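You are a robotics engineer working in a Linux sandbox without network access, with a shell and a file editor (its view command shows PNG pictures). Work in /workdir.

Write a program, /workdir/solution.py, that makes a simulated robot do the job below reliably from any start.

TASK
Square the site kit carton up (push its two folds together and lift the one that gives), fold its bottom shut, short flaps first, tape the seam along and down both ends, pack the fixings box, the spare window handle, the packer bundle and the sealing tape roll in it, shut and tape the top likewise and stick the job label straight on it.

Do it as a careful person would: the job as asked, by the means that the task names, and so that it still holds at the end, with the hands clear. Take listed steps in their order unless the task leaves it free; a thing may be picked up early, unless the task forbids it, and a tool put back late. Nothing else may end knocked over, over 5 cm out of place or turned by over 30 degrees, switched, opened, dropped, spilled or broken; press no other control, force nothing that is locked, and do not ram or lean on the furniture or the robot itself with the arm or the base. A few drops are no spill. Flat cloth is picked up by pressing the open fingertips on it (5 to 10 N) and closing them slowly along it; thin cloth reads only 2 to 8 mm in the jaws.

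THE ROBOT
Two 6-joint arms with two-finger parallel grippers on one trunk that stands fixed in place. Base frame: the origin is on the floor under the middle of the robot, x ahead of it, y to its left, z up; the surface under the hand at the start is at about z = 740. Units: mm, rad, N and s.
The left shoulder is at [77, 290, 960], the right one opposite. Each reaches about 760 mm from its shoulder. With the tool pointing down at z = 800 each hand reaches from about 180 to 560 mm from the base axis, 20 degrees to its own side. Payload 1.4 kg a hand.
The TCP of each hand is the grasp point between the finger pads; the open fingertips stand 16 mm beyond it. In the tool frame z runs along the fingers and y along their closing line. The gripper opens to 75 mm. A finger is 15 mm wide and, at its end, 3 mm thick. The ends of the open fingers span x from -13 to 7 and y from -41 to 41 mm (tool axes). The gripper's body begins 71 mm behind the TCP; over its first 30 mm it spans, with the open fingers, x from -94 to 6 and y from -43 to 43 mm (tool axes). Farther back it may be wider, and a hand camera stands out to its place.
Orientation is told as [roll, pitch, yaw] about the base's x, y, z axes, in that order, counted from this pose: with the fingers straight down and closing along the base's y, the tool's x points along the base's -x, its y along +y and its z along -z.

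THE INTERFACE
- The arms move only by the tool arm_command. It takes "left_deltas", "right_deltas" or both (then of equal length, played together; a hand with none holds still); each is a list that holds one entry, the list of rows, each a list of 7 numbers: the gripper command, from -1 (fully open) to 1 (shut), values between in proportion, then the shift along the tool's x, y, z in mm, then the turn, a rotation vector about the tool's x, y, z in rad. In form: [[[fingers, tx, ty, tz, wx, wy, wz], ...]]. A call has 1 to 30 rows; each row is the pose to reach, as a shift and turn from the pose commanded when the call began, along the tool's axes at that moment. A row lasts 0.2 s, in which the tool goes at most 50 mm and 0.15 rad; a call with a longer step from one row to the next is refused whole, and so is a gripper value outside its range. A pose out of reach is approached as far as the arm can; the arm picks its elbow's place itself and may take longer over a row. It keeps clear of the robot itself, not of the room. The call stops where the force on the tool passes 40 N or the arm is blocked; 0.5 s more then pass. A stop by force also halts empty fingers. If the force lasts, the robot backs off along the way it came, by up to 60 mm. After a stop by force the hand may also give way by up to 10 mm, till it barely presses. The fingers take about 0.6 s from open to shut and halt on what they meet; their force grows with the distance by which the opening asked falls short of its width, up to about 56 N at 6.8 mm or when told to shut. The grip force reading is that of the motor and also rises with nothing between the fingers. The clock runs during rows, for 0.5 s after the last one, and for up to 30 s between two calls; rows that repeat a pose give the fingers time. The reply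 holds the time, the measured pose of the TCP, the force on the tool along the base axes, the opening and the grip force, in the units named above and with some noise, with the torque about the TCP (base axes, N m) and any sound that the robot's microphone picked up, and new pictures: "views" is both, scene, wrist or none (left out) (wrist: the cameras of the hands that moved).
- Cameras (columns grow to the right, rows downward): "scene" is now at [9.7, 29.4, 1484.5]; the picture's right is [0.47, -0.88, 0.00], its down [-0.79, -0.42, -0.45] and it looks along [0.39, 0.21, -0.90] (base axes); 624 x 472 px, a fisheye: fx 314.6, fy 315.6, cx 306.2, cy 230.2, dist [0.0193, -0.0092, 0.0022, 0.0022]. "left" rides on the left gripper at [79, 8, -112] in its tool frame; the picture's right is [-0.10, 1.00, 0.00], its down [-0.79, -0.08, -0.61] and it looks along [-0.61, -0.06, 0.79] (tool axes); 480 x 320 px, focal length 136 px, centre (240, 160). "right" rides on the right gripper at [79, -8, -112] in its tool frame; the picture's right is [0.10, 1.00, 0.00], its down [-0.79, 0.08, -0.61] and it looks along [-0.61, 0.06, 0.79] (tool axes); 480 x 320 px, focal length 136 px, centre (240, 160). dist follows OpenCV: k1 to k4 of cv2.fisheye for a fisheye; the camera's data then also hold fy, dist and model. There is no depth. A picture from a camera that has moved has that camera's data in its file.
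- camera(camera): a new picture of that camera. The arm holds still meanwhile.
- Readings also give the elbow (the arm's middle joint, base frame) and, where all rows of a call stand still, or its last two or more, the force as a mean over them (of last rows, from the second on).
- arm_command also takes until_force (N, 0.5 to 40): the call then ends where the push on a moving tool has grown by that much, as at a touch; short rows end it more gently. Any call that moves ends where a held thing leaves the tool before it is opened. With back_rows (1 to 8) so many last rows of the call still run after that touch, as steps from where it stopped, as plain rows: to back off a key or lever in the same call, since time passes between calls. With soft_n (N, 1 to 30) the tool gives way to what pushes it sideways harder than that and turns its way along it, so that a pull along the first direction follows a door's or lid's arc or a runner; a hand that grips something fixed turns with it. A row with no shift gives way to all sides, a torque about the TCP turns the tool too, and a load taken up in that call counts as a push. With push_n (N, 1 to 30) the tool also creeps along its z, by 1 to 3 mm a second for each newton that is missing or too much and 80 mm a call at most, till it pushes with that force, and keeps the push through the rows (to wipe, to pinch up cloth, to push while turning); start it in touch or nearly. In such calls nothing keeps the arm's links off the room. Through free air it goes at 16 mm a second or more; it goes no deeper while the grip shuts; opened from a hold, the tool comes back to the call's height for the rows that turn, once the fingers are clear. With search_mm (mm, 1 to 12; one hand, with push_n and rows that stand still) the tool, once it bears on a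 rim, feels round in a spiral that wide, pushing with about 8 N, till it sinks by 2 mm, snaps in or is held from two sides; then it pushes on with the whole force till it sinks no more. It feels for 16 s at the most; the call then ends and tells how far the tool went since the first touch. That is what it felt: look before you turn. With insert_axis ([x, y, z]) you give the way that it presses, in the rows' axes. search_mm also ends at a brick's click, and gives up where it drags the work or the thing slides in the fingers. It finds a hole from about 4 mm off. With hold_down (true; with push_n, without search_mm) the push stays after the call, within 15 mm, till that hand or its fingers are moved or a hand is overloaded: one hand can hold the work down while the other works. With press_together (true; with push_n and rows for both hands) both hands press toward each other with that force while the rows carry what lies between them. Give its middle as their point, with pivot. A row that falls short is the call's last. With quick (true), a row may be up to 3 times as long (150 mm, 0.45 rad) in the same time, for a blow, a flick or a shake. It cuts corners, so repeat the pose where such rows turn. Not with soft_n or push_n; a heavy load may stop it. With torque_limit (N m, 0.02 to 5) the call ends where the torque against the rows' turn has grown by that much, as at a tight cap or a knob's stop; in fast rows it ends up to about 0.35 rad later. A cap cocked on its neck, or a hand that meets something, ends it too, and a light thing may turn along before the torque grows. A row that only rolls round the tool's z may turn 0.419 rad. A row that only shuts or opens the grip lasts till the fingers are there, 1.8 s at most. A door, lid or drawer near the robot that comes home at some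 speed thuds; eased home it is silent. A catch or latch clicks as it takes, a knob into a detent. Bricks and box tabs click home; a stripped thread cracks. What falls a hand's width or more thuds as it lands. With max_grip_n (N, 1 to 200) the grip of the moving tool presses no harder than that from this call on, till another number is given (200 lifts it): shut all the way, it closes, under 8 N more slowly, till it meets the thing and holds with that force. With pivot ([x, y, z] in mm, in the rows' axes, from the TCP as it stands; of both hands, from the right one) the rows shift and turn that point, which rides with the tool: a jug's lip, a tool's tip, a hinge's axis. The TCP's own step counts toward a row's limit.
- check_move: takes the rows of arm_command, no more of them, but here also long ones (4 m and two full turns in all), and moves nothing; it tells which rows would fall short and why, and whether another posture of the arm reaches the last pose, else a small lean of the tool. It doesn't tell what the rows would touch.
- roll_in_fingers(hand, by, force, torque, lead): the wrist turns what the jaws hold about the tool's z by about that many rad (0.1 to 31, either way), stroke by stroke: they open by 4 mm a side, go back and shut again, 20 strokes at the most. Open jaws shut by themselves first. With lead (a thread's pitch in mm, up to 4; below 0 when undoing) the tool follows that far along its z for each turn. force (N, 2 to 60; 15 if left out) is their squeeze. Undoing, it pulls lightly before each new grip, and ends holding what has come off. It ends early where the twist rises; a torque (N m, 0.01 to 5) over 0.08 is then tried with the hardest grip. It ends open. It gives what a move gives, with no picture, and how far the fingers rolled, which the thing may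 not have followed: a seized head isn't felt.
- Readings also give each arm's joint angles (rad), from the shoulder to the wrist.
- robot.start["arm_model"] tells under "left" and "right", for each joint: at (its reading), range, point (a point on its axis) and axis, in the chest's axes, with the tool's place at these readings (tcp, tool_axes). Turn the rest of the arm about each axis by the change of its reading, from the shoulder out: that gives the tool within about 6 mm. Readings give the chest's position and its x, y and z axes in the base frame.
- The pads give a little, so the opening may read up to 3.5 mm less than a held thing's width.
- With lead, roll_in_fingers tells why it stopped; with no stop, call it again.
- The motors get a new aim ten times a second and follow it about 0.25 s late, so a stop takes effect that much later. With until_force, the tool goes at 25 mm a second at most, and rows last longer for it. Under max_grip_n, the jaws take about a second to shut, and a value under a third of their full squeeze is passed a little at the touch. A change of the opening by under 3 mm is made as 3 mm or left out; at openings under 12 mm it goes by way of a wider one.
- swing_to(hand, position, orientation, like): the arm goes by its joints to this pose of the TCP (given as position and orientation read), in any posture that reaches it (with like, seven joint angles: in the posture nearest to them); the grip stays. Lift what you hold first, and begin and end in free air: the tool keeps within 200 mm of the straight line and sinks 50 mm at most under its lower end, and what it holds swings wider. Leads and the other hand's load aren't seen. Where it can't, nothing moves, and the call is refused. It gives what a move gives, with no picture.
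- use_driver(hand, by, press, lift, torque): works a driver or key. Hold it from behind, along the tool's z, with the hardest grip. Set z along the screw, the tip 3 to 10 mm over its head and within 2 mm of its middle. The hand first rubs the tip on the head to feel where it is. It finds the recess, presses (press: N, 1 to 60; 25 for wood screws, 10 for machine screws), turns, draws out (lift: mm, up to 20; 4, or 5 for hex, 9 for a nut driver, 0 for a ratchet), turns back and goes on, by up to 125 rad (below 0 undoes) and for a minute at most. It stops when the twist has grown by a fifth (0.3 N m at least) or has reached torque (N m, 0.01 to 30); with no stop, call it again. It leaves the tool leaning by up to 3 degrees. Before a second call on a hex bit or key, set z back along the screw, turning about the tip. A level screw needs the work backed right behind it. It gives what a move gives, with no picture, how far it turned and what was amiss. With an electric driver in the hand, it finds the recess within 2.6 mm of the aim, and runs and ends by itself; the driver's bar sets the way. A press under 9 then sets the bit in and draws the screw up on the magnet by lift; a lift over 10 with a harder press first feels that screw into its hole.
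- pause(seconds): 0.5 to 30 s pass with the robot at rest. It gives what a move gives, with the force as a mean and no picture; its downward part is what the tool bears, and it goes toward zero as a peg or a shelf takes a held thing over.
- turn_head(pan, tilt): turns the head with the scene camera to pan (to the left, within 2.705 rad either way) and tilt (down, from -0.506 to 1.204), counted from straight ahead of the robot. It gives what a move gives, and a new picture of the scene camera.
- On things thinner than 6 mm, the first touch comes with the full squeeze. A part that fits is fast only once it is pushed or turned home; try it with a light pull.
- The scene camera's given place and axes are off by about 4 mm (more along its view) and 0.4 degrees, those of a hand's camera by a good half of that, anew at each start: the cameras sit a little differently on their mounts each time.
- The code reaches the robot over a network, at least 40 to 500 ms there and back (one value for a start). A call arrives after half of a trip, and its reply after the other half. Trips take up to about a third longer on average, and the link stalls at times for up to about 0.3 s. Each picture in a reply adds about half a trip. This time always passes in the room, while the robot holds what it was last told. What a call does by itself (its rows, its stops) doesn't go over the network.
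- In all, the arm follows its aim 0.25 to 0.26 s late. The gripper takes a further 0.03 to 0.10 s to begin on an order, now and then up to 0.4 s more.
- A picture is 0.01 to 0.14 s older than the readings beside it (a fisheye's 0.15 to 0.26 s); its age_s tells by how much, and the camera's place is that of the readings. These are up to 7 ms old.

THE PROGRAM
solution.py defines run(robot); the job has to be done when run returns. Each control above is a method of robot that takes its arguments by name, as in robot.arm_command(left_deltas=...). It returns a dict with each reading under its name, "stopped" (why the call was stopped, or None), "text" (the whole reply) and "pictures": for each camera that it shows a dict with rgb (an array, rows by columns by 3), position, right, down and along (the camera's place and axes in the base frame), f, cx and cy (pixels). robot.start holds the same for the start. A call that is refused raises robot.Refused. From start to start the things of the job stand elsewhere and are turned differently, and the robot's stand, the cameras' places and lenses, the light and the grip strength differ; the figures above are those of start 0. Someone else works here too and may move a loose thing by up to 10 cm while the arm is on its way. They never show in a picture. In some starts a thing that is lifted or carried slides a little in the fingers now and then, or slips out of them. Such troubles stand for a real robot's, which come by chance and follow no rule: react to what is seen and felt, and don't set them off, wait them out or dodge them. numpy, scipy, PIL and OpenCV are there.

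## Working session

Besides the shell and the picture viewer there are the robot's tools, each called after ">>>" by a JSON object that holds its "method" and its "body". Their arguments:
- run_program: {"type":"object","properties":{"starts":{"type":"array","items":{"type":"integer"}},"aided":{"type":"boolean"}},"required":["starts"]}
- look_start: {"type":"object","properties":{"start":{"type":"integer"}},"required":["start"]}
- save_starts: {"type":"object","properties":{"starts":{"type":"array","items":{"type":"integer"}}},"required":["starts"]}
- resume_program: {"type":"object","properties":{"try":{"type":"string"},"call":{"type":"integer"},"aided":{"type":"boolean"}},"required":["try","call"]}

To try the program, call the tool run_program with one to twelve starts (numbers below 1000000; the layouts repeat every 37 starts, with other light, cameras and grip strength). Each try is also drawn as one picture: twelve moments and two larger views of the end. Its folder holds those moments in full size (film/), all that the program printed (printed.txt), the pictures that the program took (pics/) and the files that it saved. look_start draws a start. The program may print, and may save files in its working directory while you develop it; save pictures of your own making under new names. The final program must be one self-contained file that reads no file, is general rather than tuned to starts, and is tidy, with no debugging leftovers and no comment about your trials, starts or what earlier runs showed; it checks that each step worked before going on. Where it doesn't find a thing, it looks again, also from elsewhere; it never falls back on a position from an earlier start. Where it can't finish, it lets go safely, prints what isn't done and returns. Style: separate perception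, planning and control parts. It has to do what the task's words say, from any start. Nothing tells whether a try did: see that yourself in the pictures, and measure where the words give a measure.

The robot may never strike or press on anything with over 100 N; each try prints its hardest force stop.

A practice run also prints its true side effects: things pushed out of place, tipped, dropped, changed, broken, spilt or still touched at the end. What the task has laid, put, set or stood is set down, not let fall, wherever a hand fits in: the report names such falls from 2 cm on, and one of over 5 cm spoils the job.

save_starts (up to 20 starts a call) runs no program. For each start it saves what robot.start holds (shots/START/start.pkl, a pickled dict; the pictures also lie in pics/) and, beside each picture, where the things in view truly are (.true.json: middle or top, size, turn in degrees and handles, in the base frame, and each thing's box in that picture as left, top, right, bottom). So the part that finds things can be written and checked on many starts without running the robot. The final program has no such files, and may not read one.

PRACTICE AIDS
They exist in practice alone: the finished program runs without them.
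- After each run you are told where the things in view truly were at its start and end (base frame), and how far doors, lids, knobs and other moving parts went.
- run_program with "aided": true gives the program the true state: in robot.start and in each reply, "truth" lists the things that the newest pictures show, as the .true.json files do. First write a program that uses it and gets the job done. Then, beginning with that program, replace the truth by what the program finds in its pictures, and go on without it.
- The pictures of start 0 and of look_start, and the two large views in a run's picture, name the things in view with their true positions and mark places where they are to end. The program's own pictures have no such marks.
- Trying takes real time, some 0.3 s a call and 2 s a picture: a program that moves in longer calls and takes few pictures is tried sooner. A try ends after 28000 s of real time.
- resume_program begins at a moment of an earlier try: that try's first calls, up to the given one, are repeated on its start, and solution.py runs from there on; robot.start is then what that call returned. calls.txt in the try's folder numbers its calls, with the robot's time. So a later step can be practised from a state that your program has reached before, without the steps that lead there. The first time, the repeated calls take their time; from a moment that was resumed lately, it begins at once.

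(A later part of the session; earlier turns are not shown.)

```bash
cd /workdir; ls; wc -l prog/*; cat build.sh; cat tmp/pl.txt | tail -50
```

```text
__pycache__
build.sh
dry.py
exp.py
exp_gunpick.py
exp_sq.py
exp_tape1.py
exp_tape2.py
exp_tape3.py
exp_turn.py
mk.sh
mont.py
n.sh
pics
prog
runs
sheet.py
shots
solution.py
src
start0
tmp
tools_mont.py
tools_tab.py
    34 prog/00_head.py
   158 prog/10_geometry.py
   156 prog/20_arm.py
   151 prog/30_things.py
   385 prog/40_camera.py
   299 prog/45_moves.py
   531 prog/50_plan.py
   215 prog/60_control.py
   244 prog/65_skills.py
   379 prog/70_job.py
    59 prog/90_dev.py
    32 prog/95_exp.py
  2643 total
#!/bin/sh
# build.sh final | build.sh dev [STOP [RUN CK]]
if [ "$1" = final ]; then cat prog/[0-8]*.py > solution.py; exit; fi
python3 - "$@" <<'P' > tmp/res.py
import sys,glob,pickle
print('STOP=%s'%(sys.argv[2] if len(sys.argv)>2 else None))
if len(sys.argv)>4:
    r=sorted(glob.glob('runs/%s*'%sys.argv[3]))[-1]; b=open(r+'/ck_%s.pkl'%sys.argv[4],'rb').read()
    print('RESUME=%r'%b); print(r,'call',pickle.loads(b)['n'],file=sys.stderr)
else: print('RESUME=None')
P
cat prog/[0-9]*.py tmp/res.py > solution.py; python3 -m py_compile solution.py
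 0 fr259 F 486,-178,-76 s(0/0) p(0/0) w(0/0) drag 460,-175,-80(1.8 [(22, 1.0), (10, -1.0)]) up 405, -20,-90(1.5 52/16) T >F420, -40,-19(5.3) t(0/0)484,-575, 42(1.3) E >405, -20,  0(1.1) end 420,   0,  0(1.2) upr 405,   0,-20(1.2) P >360,  20,-20(1.0) 1.0 f(18/0) 1.0 w(18/0) 1.1 p(40/0) 1.1 s(0/0) T >435, -40,-19(1.0) t(0/0) L l -45(1.4) t 1 0 0 1 0 1 3 0 3 0
 1 fr207 F 480, -70,-103 p(0/0) f(0/0) s(0/0) drag 400, -75,-100(3.8 [(10, 1.0), (10, -1.0)]) up 405, -20,-90(1.4 52/24) T >F375,-160,-24(5.3) t(0/0)507,-525, 48(1.8) E >435,-140,  0(1.3) end 420, -80,-12(1.5) upr 405, -80,-20(1.5) P >360,  20,-20(1.0) 1.0 f(18/0) 1.0 w(18/0) 0.0 p(0/0) 1.1 p(40/0) 1.1 s(0/0) T FAIL Trouble('no place suits the carton') t 1 1 0 11 0 1 3 1
 2 fr258 F 486,-290,-106 w(0/0) s(0/0) f(0/0) pR(15/0) p(0/0) drag 420,-200,-100(3.6 [(45, 1.0), (10, -1.0)]) up 405, -20,-90(2.0 52/24) T >F420, -40,-19(5.3) t(0/0)433,-625, 34(2.1) E >405, -20,  0(1.5) end 420,   0,  0(1.2) upr 390,   0,-20(1.3) P >360,  20,-20(1.0) 1.0 f(18/0) 1.0 w(18/0) 1.1 p(40/0) 1.1 s(0/0) T >435, -60,-19(1.0) t(0/0) L >420,-120,  0(2.0) l -60(1.1) t 2 0 0 1 0 1 3 0 3 2
 3 fr313 F 455, -35,-91 f(0/0) p(15/0) up 405, -20,-90(1.2 52/16) T >F420, -40,-19(5.3) t(0/0)488,-550, 45(2.1) E >450, -60,-12(1.8) end 450, -40,-12(1.0) upr 420, -40,-20(1.2) P >405, 140,-20(0.9) 1.0 f(18/0) 1.0 w(18/0) 1.1 p(40/0) 0.8 s(0/0) T >435, -40,-19(1.5) t(0/0) L l 0(1.3) t 0 0 0 1 0 0 6 1 3 0
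 4 fr257 F 527,-119,-83 f(0/0) w(0/0) p(15/0) drag 440,-125,-80(2.5 [(22, 1.0), (10, -1.0)]) up 405, -20,-90(2.4 52/24) T >F420, -40,-19(5.3) t(0/0)407,-650, 30(2.2) E >405, -20,  0(1.2) end 420,   0,  0(1.2) upr 405,   0,-20(1.2) P >360,  20,-20(1.0) 1.0 f(18/0) 1.0 w(18/0) 1.1 p(40/0) 1.1 s(0/0) T >435, -40,-19(1.0) t(0/0) L l -45(1.5) t 1 0 0 1 0 1 3 0 3 0
 5 fr222 F 382,-248,-77 p(0/0) s(0/0) f(0/0) wR(0/0) w(0/0) drag 380,-200,-80(3.0 [(22, 1.0), (10, -1.0)]) up 405, -20,-90(1.3 52/30) T >F390,-120,-24(5.3) t(15/0)421,-650, 31(2.3) E >435,-120,  0(2.0) end 420, -60,-12(1.5) upr 405, -60,-20(1.5) P >360,  60,-20(1.0) 1.0 f(18/0) 1.0 w(18/0) 0.0 p(0/0) 0.6 p(40/0) 1.1 s(0/0) T >390,-120,-24(1.0) t(15/0) L l -30(1.1) t 2 0 0 4 0 1 3 1 6 0
 6 fr308 F 555,-196,-104 p(0/0) s(0/0) w(45/0) drag 440,-200,-100(2.5 [(34, 1.0), (10, -1.0)]) up 405, -20,-90(2.6 52/24) T >F420, -40,-19(5.3) t(15/0)508,-550, 46(1.5) E >450, -60,-12(1.9) end 450, -40,-12(1.0) upr 405, -40,-20(1.0) P >390,  80,-20(0.8) 1.0 f(18/0) 1.0 w(18/0) 1.1 p(40/0) 0.9 s(0/0) T >435, -40,-19(1.6) t(15/0) L l -60(0.6) t 1 0 0 1 0 0 5 0 3 0
 7 fr314 F 444,-242, 26 s(0/0) p(0/0) f(8/8) drag 440,-200,-80(2.1 [(45, 1.0), (10, -1.0)]) up 405, -20,-90(2.4 52/24) T >F420, -40,-19(5.3) t(30/0)464,-625, 36(1.5) E >435, -40,  0(1.5) end 450, -60,-12(1.0) upr 420, -60,-20(1.2) P >405, 140,-20(0.9) 1.0 f(18/0) 0.0 FAIL Trouble('no way is found to pack the window handle') t 1 0 0 1 0 0 6
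 8 fr265 F 401,-276,-67 s(0/0) w(12/12) f(15/0) p(18/18) FAIL Trouble('no place suits the carton') t 1
 9 fr263 F 540,-182,-129 p(0/0) f(0/0) w(46/12) drag 400,-175,-90(3.7 [(34, 1.0), (10, -1.0)]) up 375, -20,-90(1.1 42/24) T >F420, -40,-19(4.4) t(15/0)462,-625, 36(1.0) E >435, -80,  0(1.3) end 420, -40,-12(1.2) upr 405, -40,-20(1.3) P >360,   0,-20(1.0) 1.0 f(18/0) 0.1 w(15/0) 1.0 w(18/0) 1.1 p(40/0) 0.9 s(0/0) T >435, -60,-19(1.0) t(30/0) L l -45(1.3) t 1 2 0 2 0 1 3 1 2 0
10 fr313 F 488,-148,-85 s(0/0) f(0/0) w(0/0) p(30/0) drag 460,-100,-80(3.4 [(22, 1.0), (10, -1.0)]) up 405, -20,-90(1.3 52/16) T >F420, -40,-19(5.3) t(0/0)487,-575, 42(1.0) E >450, -60,-12(1.8) end 450, -40,-12(1.0) upr 420, -40,-20(1.2) P >405, 160,-20(0.9) 0.3 f(9/0) 1.0 w(18/0) 1.1 p(40/0) 0.9 s(0/0) T >435, -40,-19(1.5) t(15/0) L l 0(1.2) t 1 1 0 1 0 0 6 1 3 0
11 fr363 F 516,-266,-66 s(0/0) p(0/0) w(0/0) f(30/0) LEFT fixings box drag 480,-200,-90(2.8 [(45, 1.0), (10, -1.0)]) up 465, -80,-60(2.2 52/16) >F435, -40,-80(4.6) T >F420,-100,-19(5.1) t(32/11)462,-625, 36(1.2) E >465,-100,-12(1.1) end 480, -80,-12(0.7) upr 465, -80,-10(1.1) P FAIL Trouble('no place suits the carton') t 1 0 1 8 0 1
12 fr265 F 463,-284,-80 p(0/0) s(0/0) f(0/0) DRAGl LEFT window handle drag 440,-200,-80(3.6 [(45, 1.0), (10, -1.0)]) up 405, -20,-90(2.4 52/24) T >F405,-120,-19(5.3) t(0/0)440,-650, 32(1.2) E >405, -20,  0(1.4) end 420,   0,  0(1.2) upr 390,   0,-20(1.3) P >360,  20,-20(1.0) 1.0 f(18/0) 0.0 FAIL Trouble('no way is found to pack the window handle') t 2 0 0 3 0 1 3
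13 fr367 F 474, -98,-60 p(0/0) f(15/0) w(19/12) drag 480, -75,-80(1.7 [(10, 1.0), (10, -1.0)]) up 435, -20,-80(1.8 52/16) T FAIL Trouble('no place suits the carton') t 1 0 0
14 fr209 F 392,-209,-88 s(0/0) f(0/0) w(12/12) up 390, -20,-90(1.3 42/30) T >F405, -80,-19(2.1) t(0/0)408,-650, 30(2.1) E >435,-100,  0(1.2) end 420, -60,-12(1.3) upr 405, -60,-20(1.3) P >360, 120,-20(0.6) 1.0 f(18/0) 1.0 w(18/0) 0.0 p(15/0) 1.1 p(40/0) 1.1 s(0/0) T >420, -60,-24(1.0) t(0/0) L l -45(1.3) t 1 0 0 2 0 1 6 1 5 0
15 fr367 F 524,-206,-98 s(0/0) p(0/0) w(0/0) f(30/0) LEFT fixings box drag 500,-175,-90(3.0 [(34, 1.0), (10, -1.0)]) up 465, -80,-60(2.5 52/16) >F435, -40,-80(4.6) T FAIL Trouble('no place suits the carton') t 1 0 1
16 fr264 F 446,-276,-68 s(0/0) p(0/0) f(0/0) w(0/0) drag 440,-200,-80(2.2 [(34, 1.0), (10, -1.0)]) up 405, -20,-90(2.4 52/24) T >F420, -40,-19(5.3) t(15/0)464,-625, 36(1.5) E >435, -40,  0(1.1) end 420, -20,-12(1.4) upr 405, -20,-20(1.6) P >375,  60,-20(1.3) 1.0 f(18/0) 1.0 w(18/0) 1.1 p(40/0) 1.1 s(0/0) T >435, -40,-19(1.8) t(15/0) L l -45(1.5) t 1 0 0 1 0 0 4 0 3 0
17 fr368 F 536,-121,-89 f(0/0) w(30/0) s(45/0) DRAGl p(30/0) up 450,   0,-80(1.3 52/8) T FAIL Trouble('no place suits the carton') t 1 0 0
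18 fr259 F 397,-164,-91 s(0/0) p(0/0) w(0/0) f(0/0) up 405, -20,-90(1.0 52/24) T >F420, -40,-19(5.3) t(0/0)409,-650, 30(2.0) E >435, -40,  0(1.1) end 420, -20,-12(1.6) upr 405, -20,-20(1.6) P >360,  20,-20(1.0) 0.9 f(18/0) 1.0 w(18/0) 1.1 p(40/0) 1.1 s(0/0) T >435, -40,-19(1.0) t(0/0) L l -60(1.3) t 1 0 0 1 0 0 3 0 3 0
19 fr212 F 478,-128,-83 s(0/0) f(0/0) p(0/0) drag 400, -75,-80(3.8 [(22, 1.0), (10, -1.0)]) up 405, -20,-90(1.8 52/30) T >F405, -80,-19(5.3) t(0/0)412,-650, 30(2.0) E >435, -80,  0(3.2) end 420, -40,-12(1.6) upr 405, -40,-20(1.6) P >360,  20,-20(1.0) 1.0 f(18/0) 1.0 w(18/0) 1.1 p(40/0) 1.1 s(0/0) T >420,  20,-24(1.0) t(0/0) L >405,-120,-25(1.6) l -15(1.1) t 1 1 0 2 0 1 3 0 7 3
20 fr218 F 430,-151,-91 p(0/0) f(0/0) w(0/0) drag 420,-150,-70(1.4 [(10, 1.0), (10, -1.0)]) up 390, -20,-90(1.3 42/24) T >F405, -80,-19(2.1) t(0/0)393,-675, 27(1.8) E >435, -80,  0(2.4) end 420, -40,-12(1.6) upr 405, -40,-20(1.6) P >360,  20,-20(1.0) 1.0 f(18/0) 1.0 w(18/0) 0.5 p(40/0) 1.1 s(0/0) T >420, -20,-19(1.0) t(0/0) L l -60(2.5) t 1 1 0 2 0 1 3 0 5 0
21 fr215 F 423, -63,-80 p(0/0) f(0/0) up 405, -20,-90(1.7 52/24) T >F420, -40,-19(5.3) t(0/0)489,-550, 45(2.0) E >435, -40,  0(3.3) end 420, -20,-12(1.6) upr 405, -20,-20(1.6) P >360,  20,-20(1.0) 1.0 f(18/0) 0.0 FAIL Trouble('no way is found to pack the window handle') t 0 0 0 1 0 0 3
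22 fr309 F 444,-271,-71 s(0/0) f(0/0) p(0/0) wR(12/12) w(0/0) drag 440,-200,-80(2.6 [(34, 1.0), (10, -1.0)]) up 405, -20,-90(2.4 52/24) T >F420, -40,-19(5.3) t(44/34)383,-700, 24(1.3) E >450, -60,-12(1.2) end 450, -40,-12(1.0) upr 405, -40,-20(1.0) P >390,  40,-20(0.8) 0.6 f(9/0) 1.0 w(18/0) 1.1 p(40/0) 0.8 s(0/0) T >435, -40,-19(1.6) t(27/22) L >435,-120,-25(1.6) l -60(1.3) t 1 0 0 1 0 0 3 1 3 2
23 fr260 F 426,-237,-99 p(0/0) f(0/0) s(0/0) w(30/0) up 405, -20,-90(2.1 52/24) T >F405, -80,-19(5.3) t(30/0)459,-625, 36(1.9) E >435,-120,  0(1.2) end 420, -60,-12(1.5) upr 405, -80,-20(1.5) P >360,  20,-20(1.0) 0.2 f(0/0) 1.0 f(18/0) 0.8 w(18/0) 0.6 p(40/0) 1.1 s(0/0) T >435, -80,-19(0.6) t(15/0) L l -30(1.1) t 1 0 0 2 0 1 3 1 6 0
24 fr267 F 509,-179,-79 s(0/0) f(0/0) w(15/0) drag 460,-175,-80(3.7 [(34, 1.0), (10, -1.0)]) up 405, -20,-90(1.5 52/16) T >F420, -40,-19(5.3) t(15/0)491,-575, 42(1.7) E >405, -20,  0(1.6) end 420,   0,  0(1.2) upr 405,   0,-20(1.2) P >375,  60,-20(1.2) 1.0 f(18/0) 0.1 w(15/0) 1.0 w(18/0) 1.1 p(40/0) 1.1 s(0/0) T >435, -60,-19(1.0) t(15/0) L >390, -80,-25(1.0) l -60(1.4) t 1 0 0 1 1 1 4 1 3 2
25 fr260 F 430,-225,-90 s(0/0) f(0/0) p(0/0) w(32/12) up 405, -20,-90(2.1 52/24) T >F405, -80,-19(5.3) t(0/0)435,-625, 34(2.0) E >435,-120,  0(1.1) end 420, -60,-12(1.5) upr 405, -80,-20(1.3) P >360,  20,-20(1.0) 0.6 f(9/0) 0.4 w(18/0) 1.1 p(40/0) 1.1 s(0/0) T >435, -80,-19(0.6) t(0/0) L l -45(1.5) t 1 0 0 2 0 1 3 0 3 0
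26 fr212 F 351,-251,-87 s(0/0) p(0/0) f(0/0) wR(32/12) drag 380,-200,-90(3.7 [(22, 1.0), (10, -1.0)]) up 405, -20,-90(1.3 52/30) T >F390,-120,-14(5.3) t(30/0)412,-675, 28(1.9) E >435,-120,  0(1.2) end 420, -60,-12(1.5) upr 405, -80,-20(1.3) P >360,   0,-20(1.0) 1.0 f(18/0) 1.0 w(18/0) 1.1 p(40/0) 0.9 s(0/0) T >405, -80,-19(1.0) t(15/0) L >420,-160,  0(2.7) l -15(1.1) t 1 0 0 3 1 1 3 0 5 2
27 fr258 F 430,-275,-90 s(0/0) f(0/0) p(15/0) wR(15/0) up 405, -20,-90(1.7 52/24) T >F390,-120,-14(5.3) t(30/0)407,-675, 28(2.2) E >405, -20,  0(1.1) end 420,   0,  0(1.2) upr 390,   0,-20(1.1) P >360,  20,-20(1.0) 1.0 f(18/0) 1.0 w(18/0) 1.1 p(40/0) 1.1 s(0/0) T >405, -40,-14(0.6) t(15/0) L >390, -80,  0(1.6) l -60(1.2) t 1 0 0 3 0 1 2 0 6 2
28 fr261 F 464,-211,-128 s(0/0) p(0/0) f(0/0) w(30/0) drag 400,-175,-80(1.7 [(22, 1.0), (10, -1.0)]) up 405, -20,-90(1.8 52/30) T >F405,-120,-19(5.3) t(0/0)435,-625, 34(2.0) E >420,-160,  0(1.5) end 420, -80,-12(1.1) upr 405,-100,-20(1.1) P >360,  20,-20(1.0) 1.0 f(18/0) 1.0 w(18/0) 1.1 p(40/0) 1.1 s(0/0) T >420,-100,-24(1.0) t(0/0) L l -45(1.2) t 1 1 0 3 0 2 3 0 5 0
29 fr268 F 410,-272,-107 p(0/0) s(0/0) w(0/0) f(8/8) drag 380,-200,-90(3.7 [(34, 1.0), (10, -1.0)]) up 405, -20,-90(1.3 52/30) T >F390,-160,-19(5.3) t(0/0)442,-625, 35(1.7) E >390,  40,-12(1.5) end 405,  60,-12(1.0) upr 405,  60,-20(1.0) P >375,  60,-20(1.2) 1.0 f(18/0) 1.0 w(18/0) 0.7 p(40/0) 1.1 s(0/0) T >390,-120,-24(0.8) t(0/0) L >390,  60,-25(1.4) r 60(1.0) t 1 1 0 4 0 1 2 0 7 3
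30 fr311 F 546, -92,-116 p(0/0) f(0/0) s(0/0) LEFT window handle drag 440,-100,-100(3.8 [(22, 1.0), (10, -1.0)]) up 405, -20,-90(2.6 52/24) T >F420, -40,-19(5.3) t(30/0)460,-625, 36(1.8) E >450, -60,-12(1.8) end 450, -40,-12(1.0) upr 405, -40,-20(1.0) P >405, 140,-20(1.0) 1.0 f(18/0) 0.0 FAIL Trouble('no way is found to pack the window handle') t 2 0 0 1 1 0 7
31 fr220 F 391,-267,  6 f(0/0) w(0/0) s(0/0) FAIL Trouble('no place suits the carton') t 1
32 fr315 F 483,-272,-90 s(0/0) f(0/0) w(45/0) pR(31/9) drag 460,-200,-90(3.6 [(45, 1.0), (10, -1.0)]) up 405, -20,-90(1.8 52/16) T >F420, -40,-19(5.3) t(45/0)414,-675, 28(1.7) E >435, -40,  0(1.5) end 450, -60,-12(1.0) upr 420, -60,-20(1.2) P >390,  60,-20(0.6) 0.6 f(9/0) 0.3 w(15/0) 1.0 w(18/0) 0.4 p(40/0) 0.8 s(0/0) T >435, -40,-19(1.3) t(30/0) L l -60(0.7) t 1 0 0 1 1 1 4 1 3 0
33 fr365 F 557,-251,-122 s(0/0) f(0/0) p(15/0) DRAGl LEFT window handle drag 480,-200,-90(2.1 [(45, 1.0), (10, -1.0)]) up 465, -80,-60(2.2 52/16) >F420, -60,-80(5.5) T >F420,   0,-24(6.0) t(46/11)439,-650, 32(2.4) E >465, -20,-12(1.1) end 495, -20,-12(1.0) upr 465, -20,-20(1.0) P FAIL Trouble('no place suits the carton') t 2 0 1 10 1 1
34 fr317 F 517,-207,-98 p(0/0) f(8/8) s(30/0) drag 440,-200,-90(3.3 [(34, 1.0), (10, -1.0)]) up 405, -20,-90(2.4 52/24) T >F420, -60,-19(5.3) t(45/0)442,-650, 33(1.3) E >450, -80,-12(1.1) end 450, -40,-12(1.0) upr 420, -60,-20(1.1) P >405, 140,-20(0.9) 1.0 f(18/0) 0.0 FAIL Trouble('no way is found to pack the window handle') t 0 0 0 1 1 0 7
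35 fr210 F 472,-230,-84 s(0/0) f(0/0) p(0/0) w(15/0) drag 420,-175,-80(3.6 [(34, 1.0), (10, -1.0)]) up 405, -20,-90(1.6 52/24) T >F405, -80,-19(5.3) t(0/0)384,-675, 26(2.1) E >435,-120,  0(1.0) end 420, -60,-12(1.5) upr 405, -60,-20(1.0) P >360,  20,-20(1.0) 0.2 f(0/0) 1.0 f(18/0) 1.0 w(18/0) 1.1 p(40/0) 1.1 s(0/0) T >420, -80,-19(0.9) t(0/0) L >375,-140,-25(2.1) l -45(1.2) t 1 1 0 2 0 1 3 1 6 3
36 fr315 F 430, -73,-75 s(0/0) f(0/0) w(19/12) up 405, -20,-90(2.1 52/24) T >F390,-120,-24(5.3) t(0/0)489,-550, 45(2.0) E >450,-100,-12(1.7) end 450, -60,-12(1.1) upr 420, -60,-20(1.2) P >405, 120,-20(0.9) 0.8 f(18/0) 0.1 w(15/0) 1.0 w(18/0) 1.1 p(40/0) 0.8 s(0/0) T >390,-120,-24(0.6) t(0/0) L l -30(1.1) t 1 0 0 5 1 1 6 1 9 0
```

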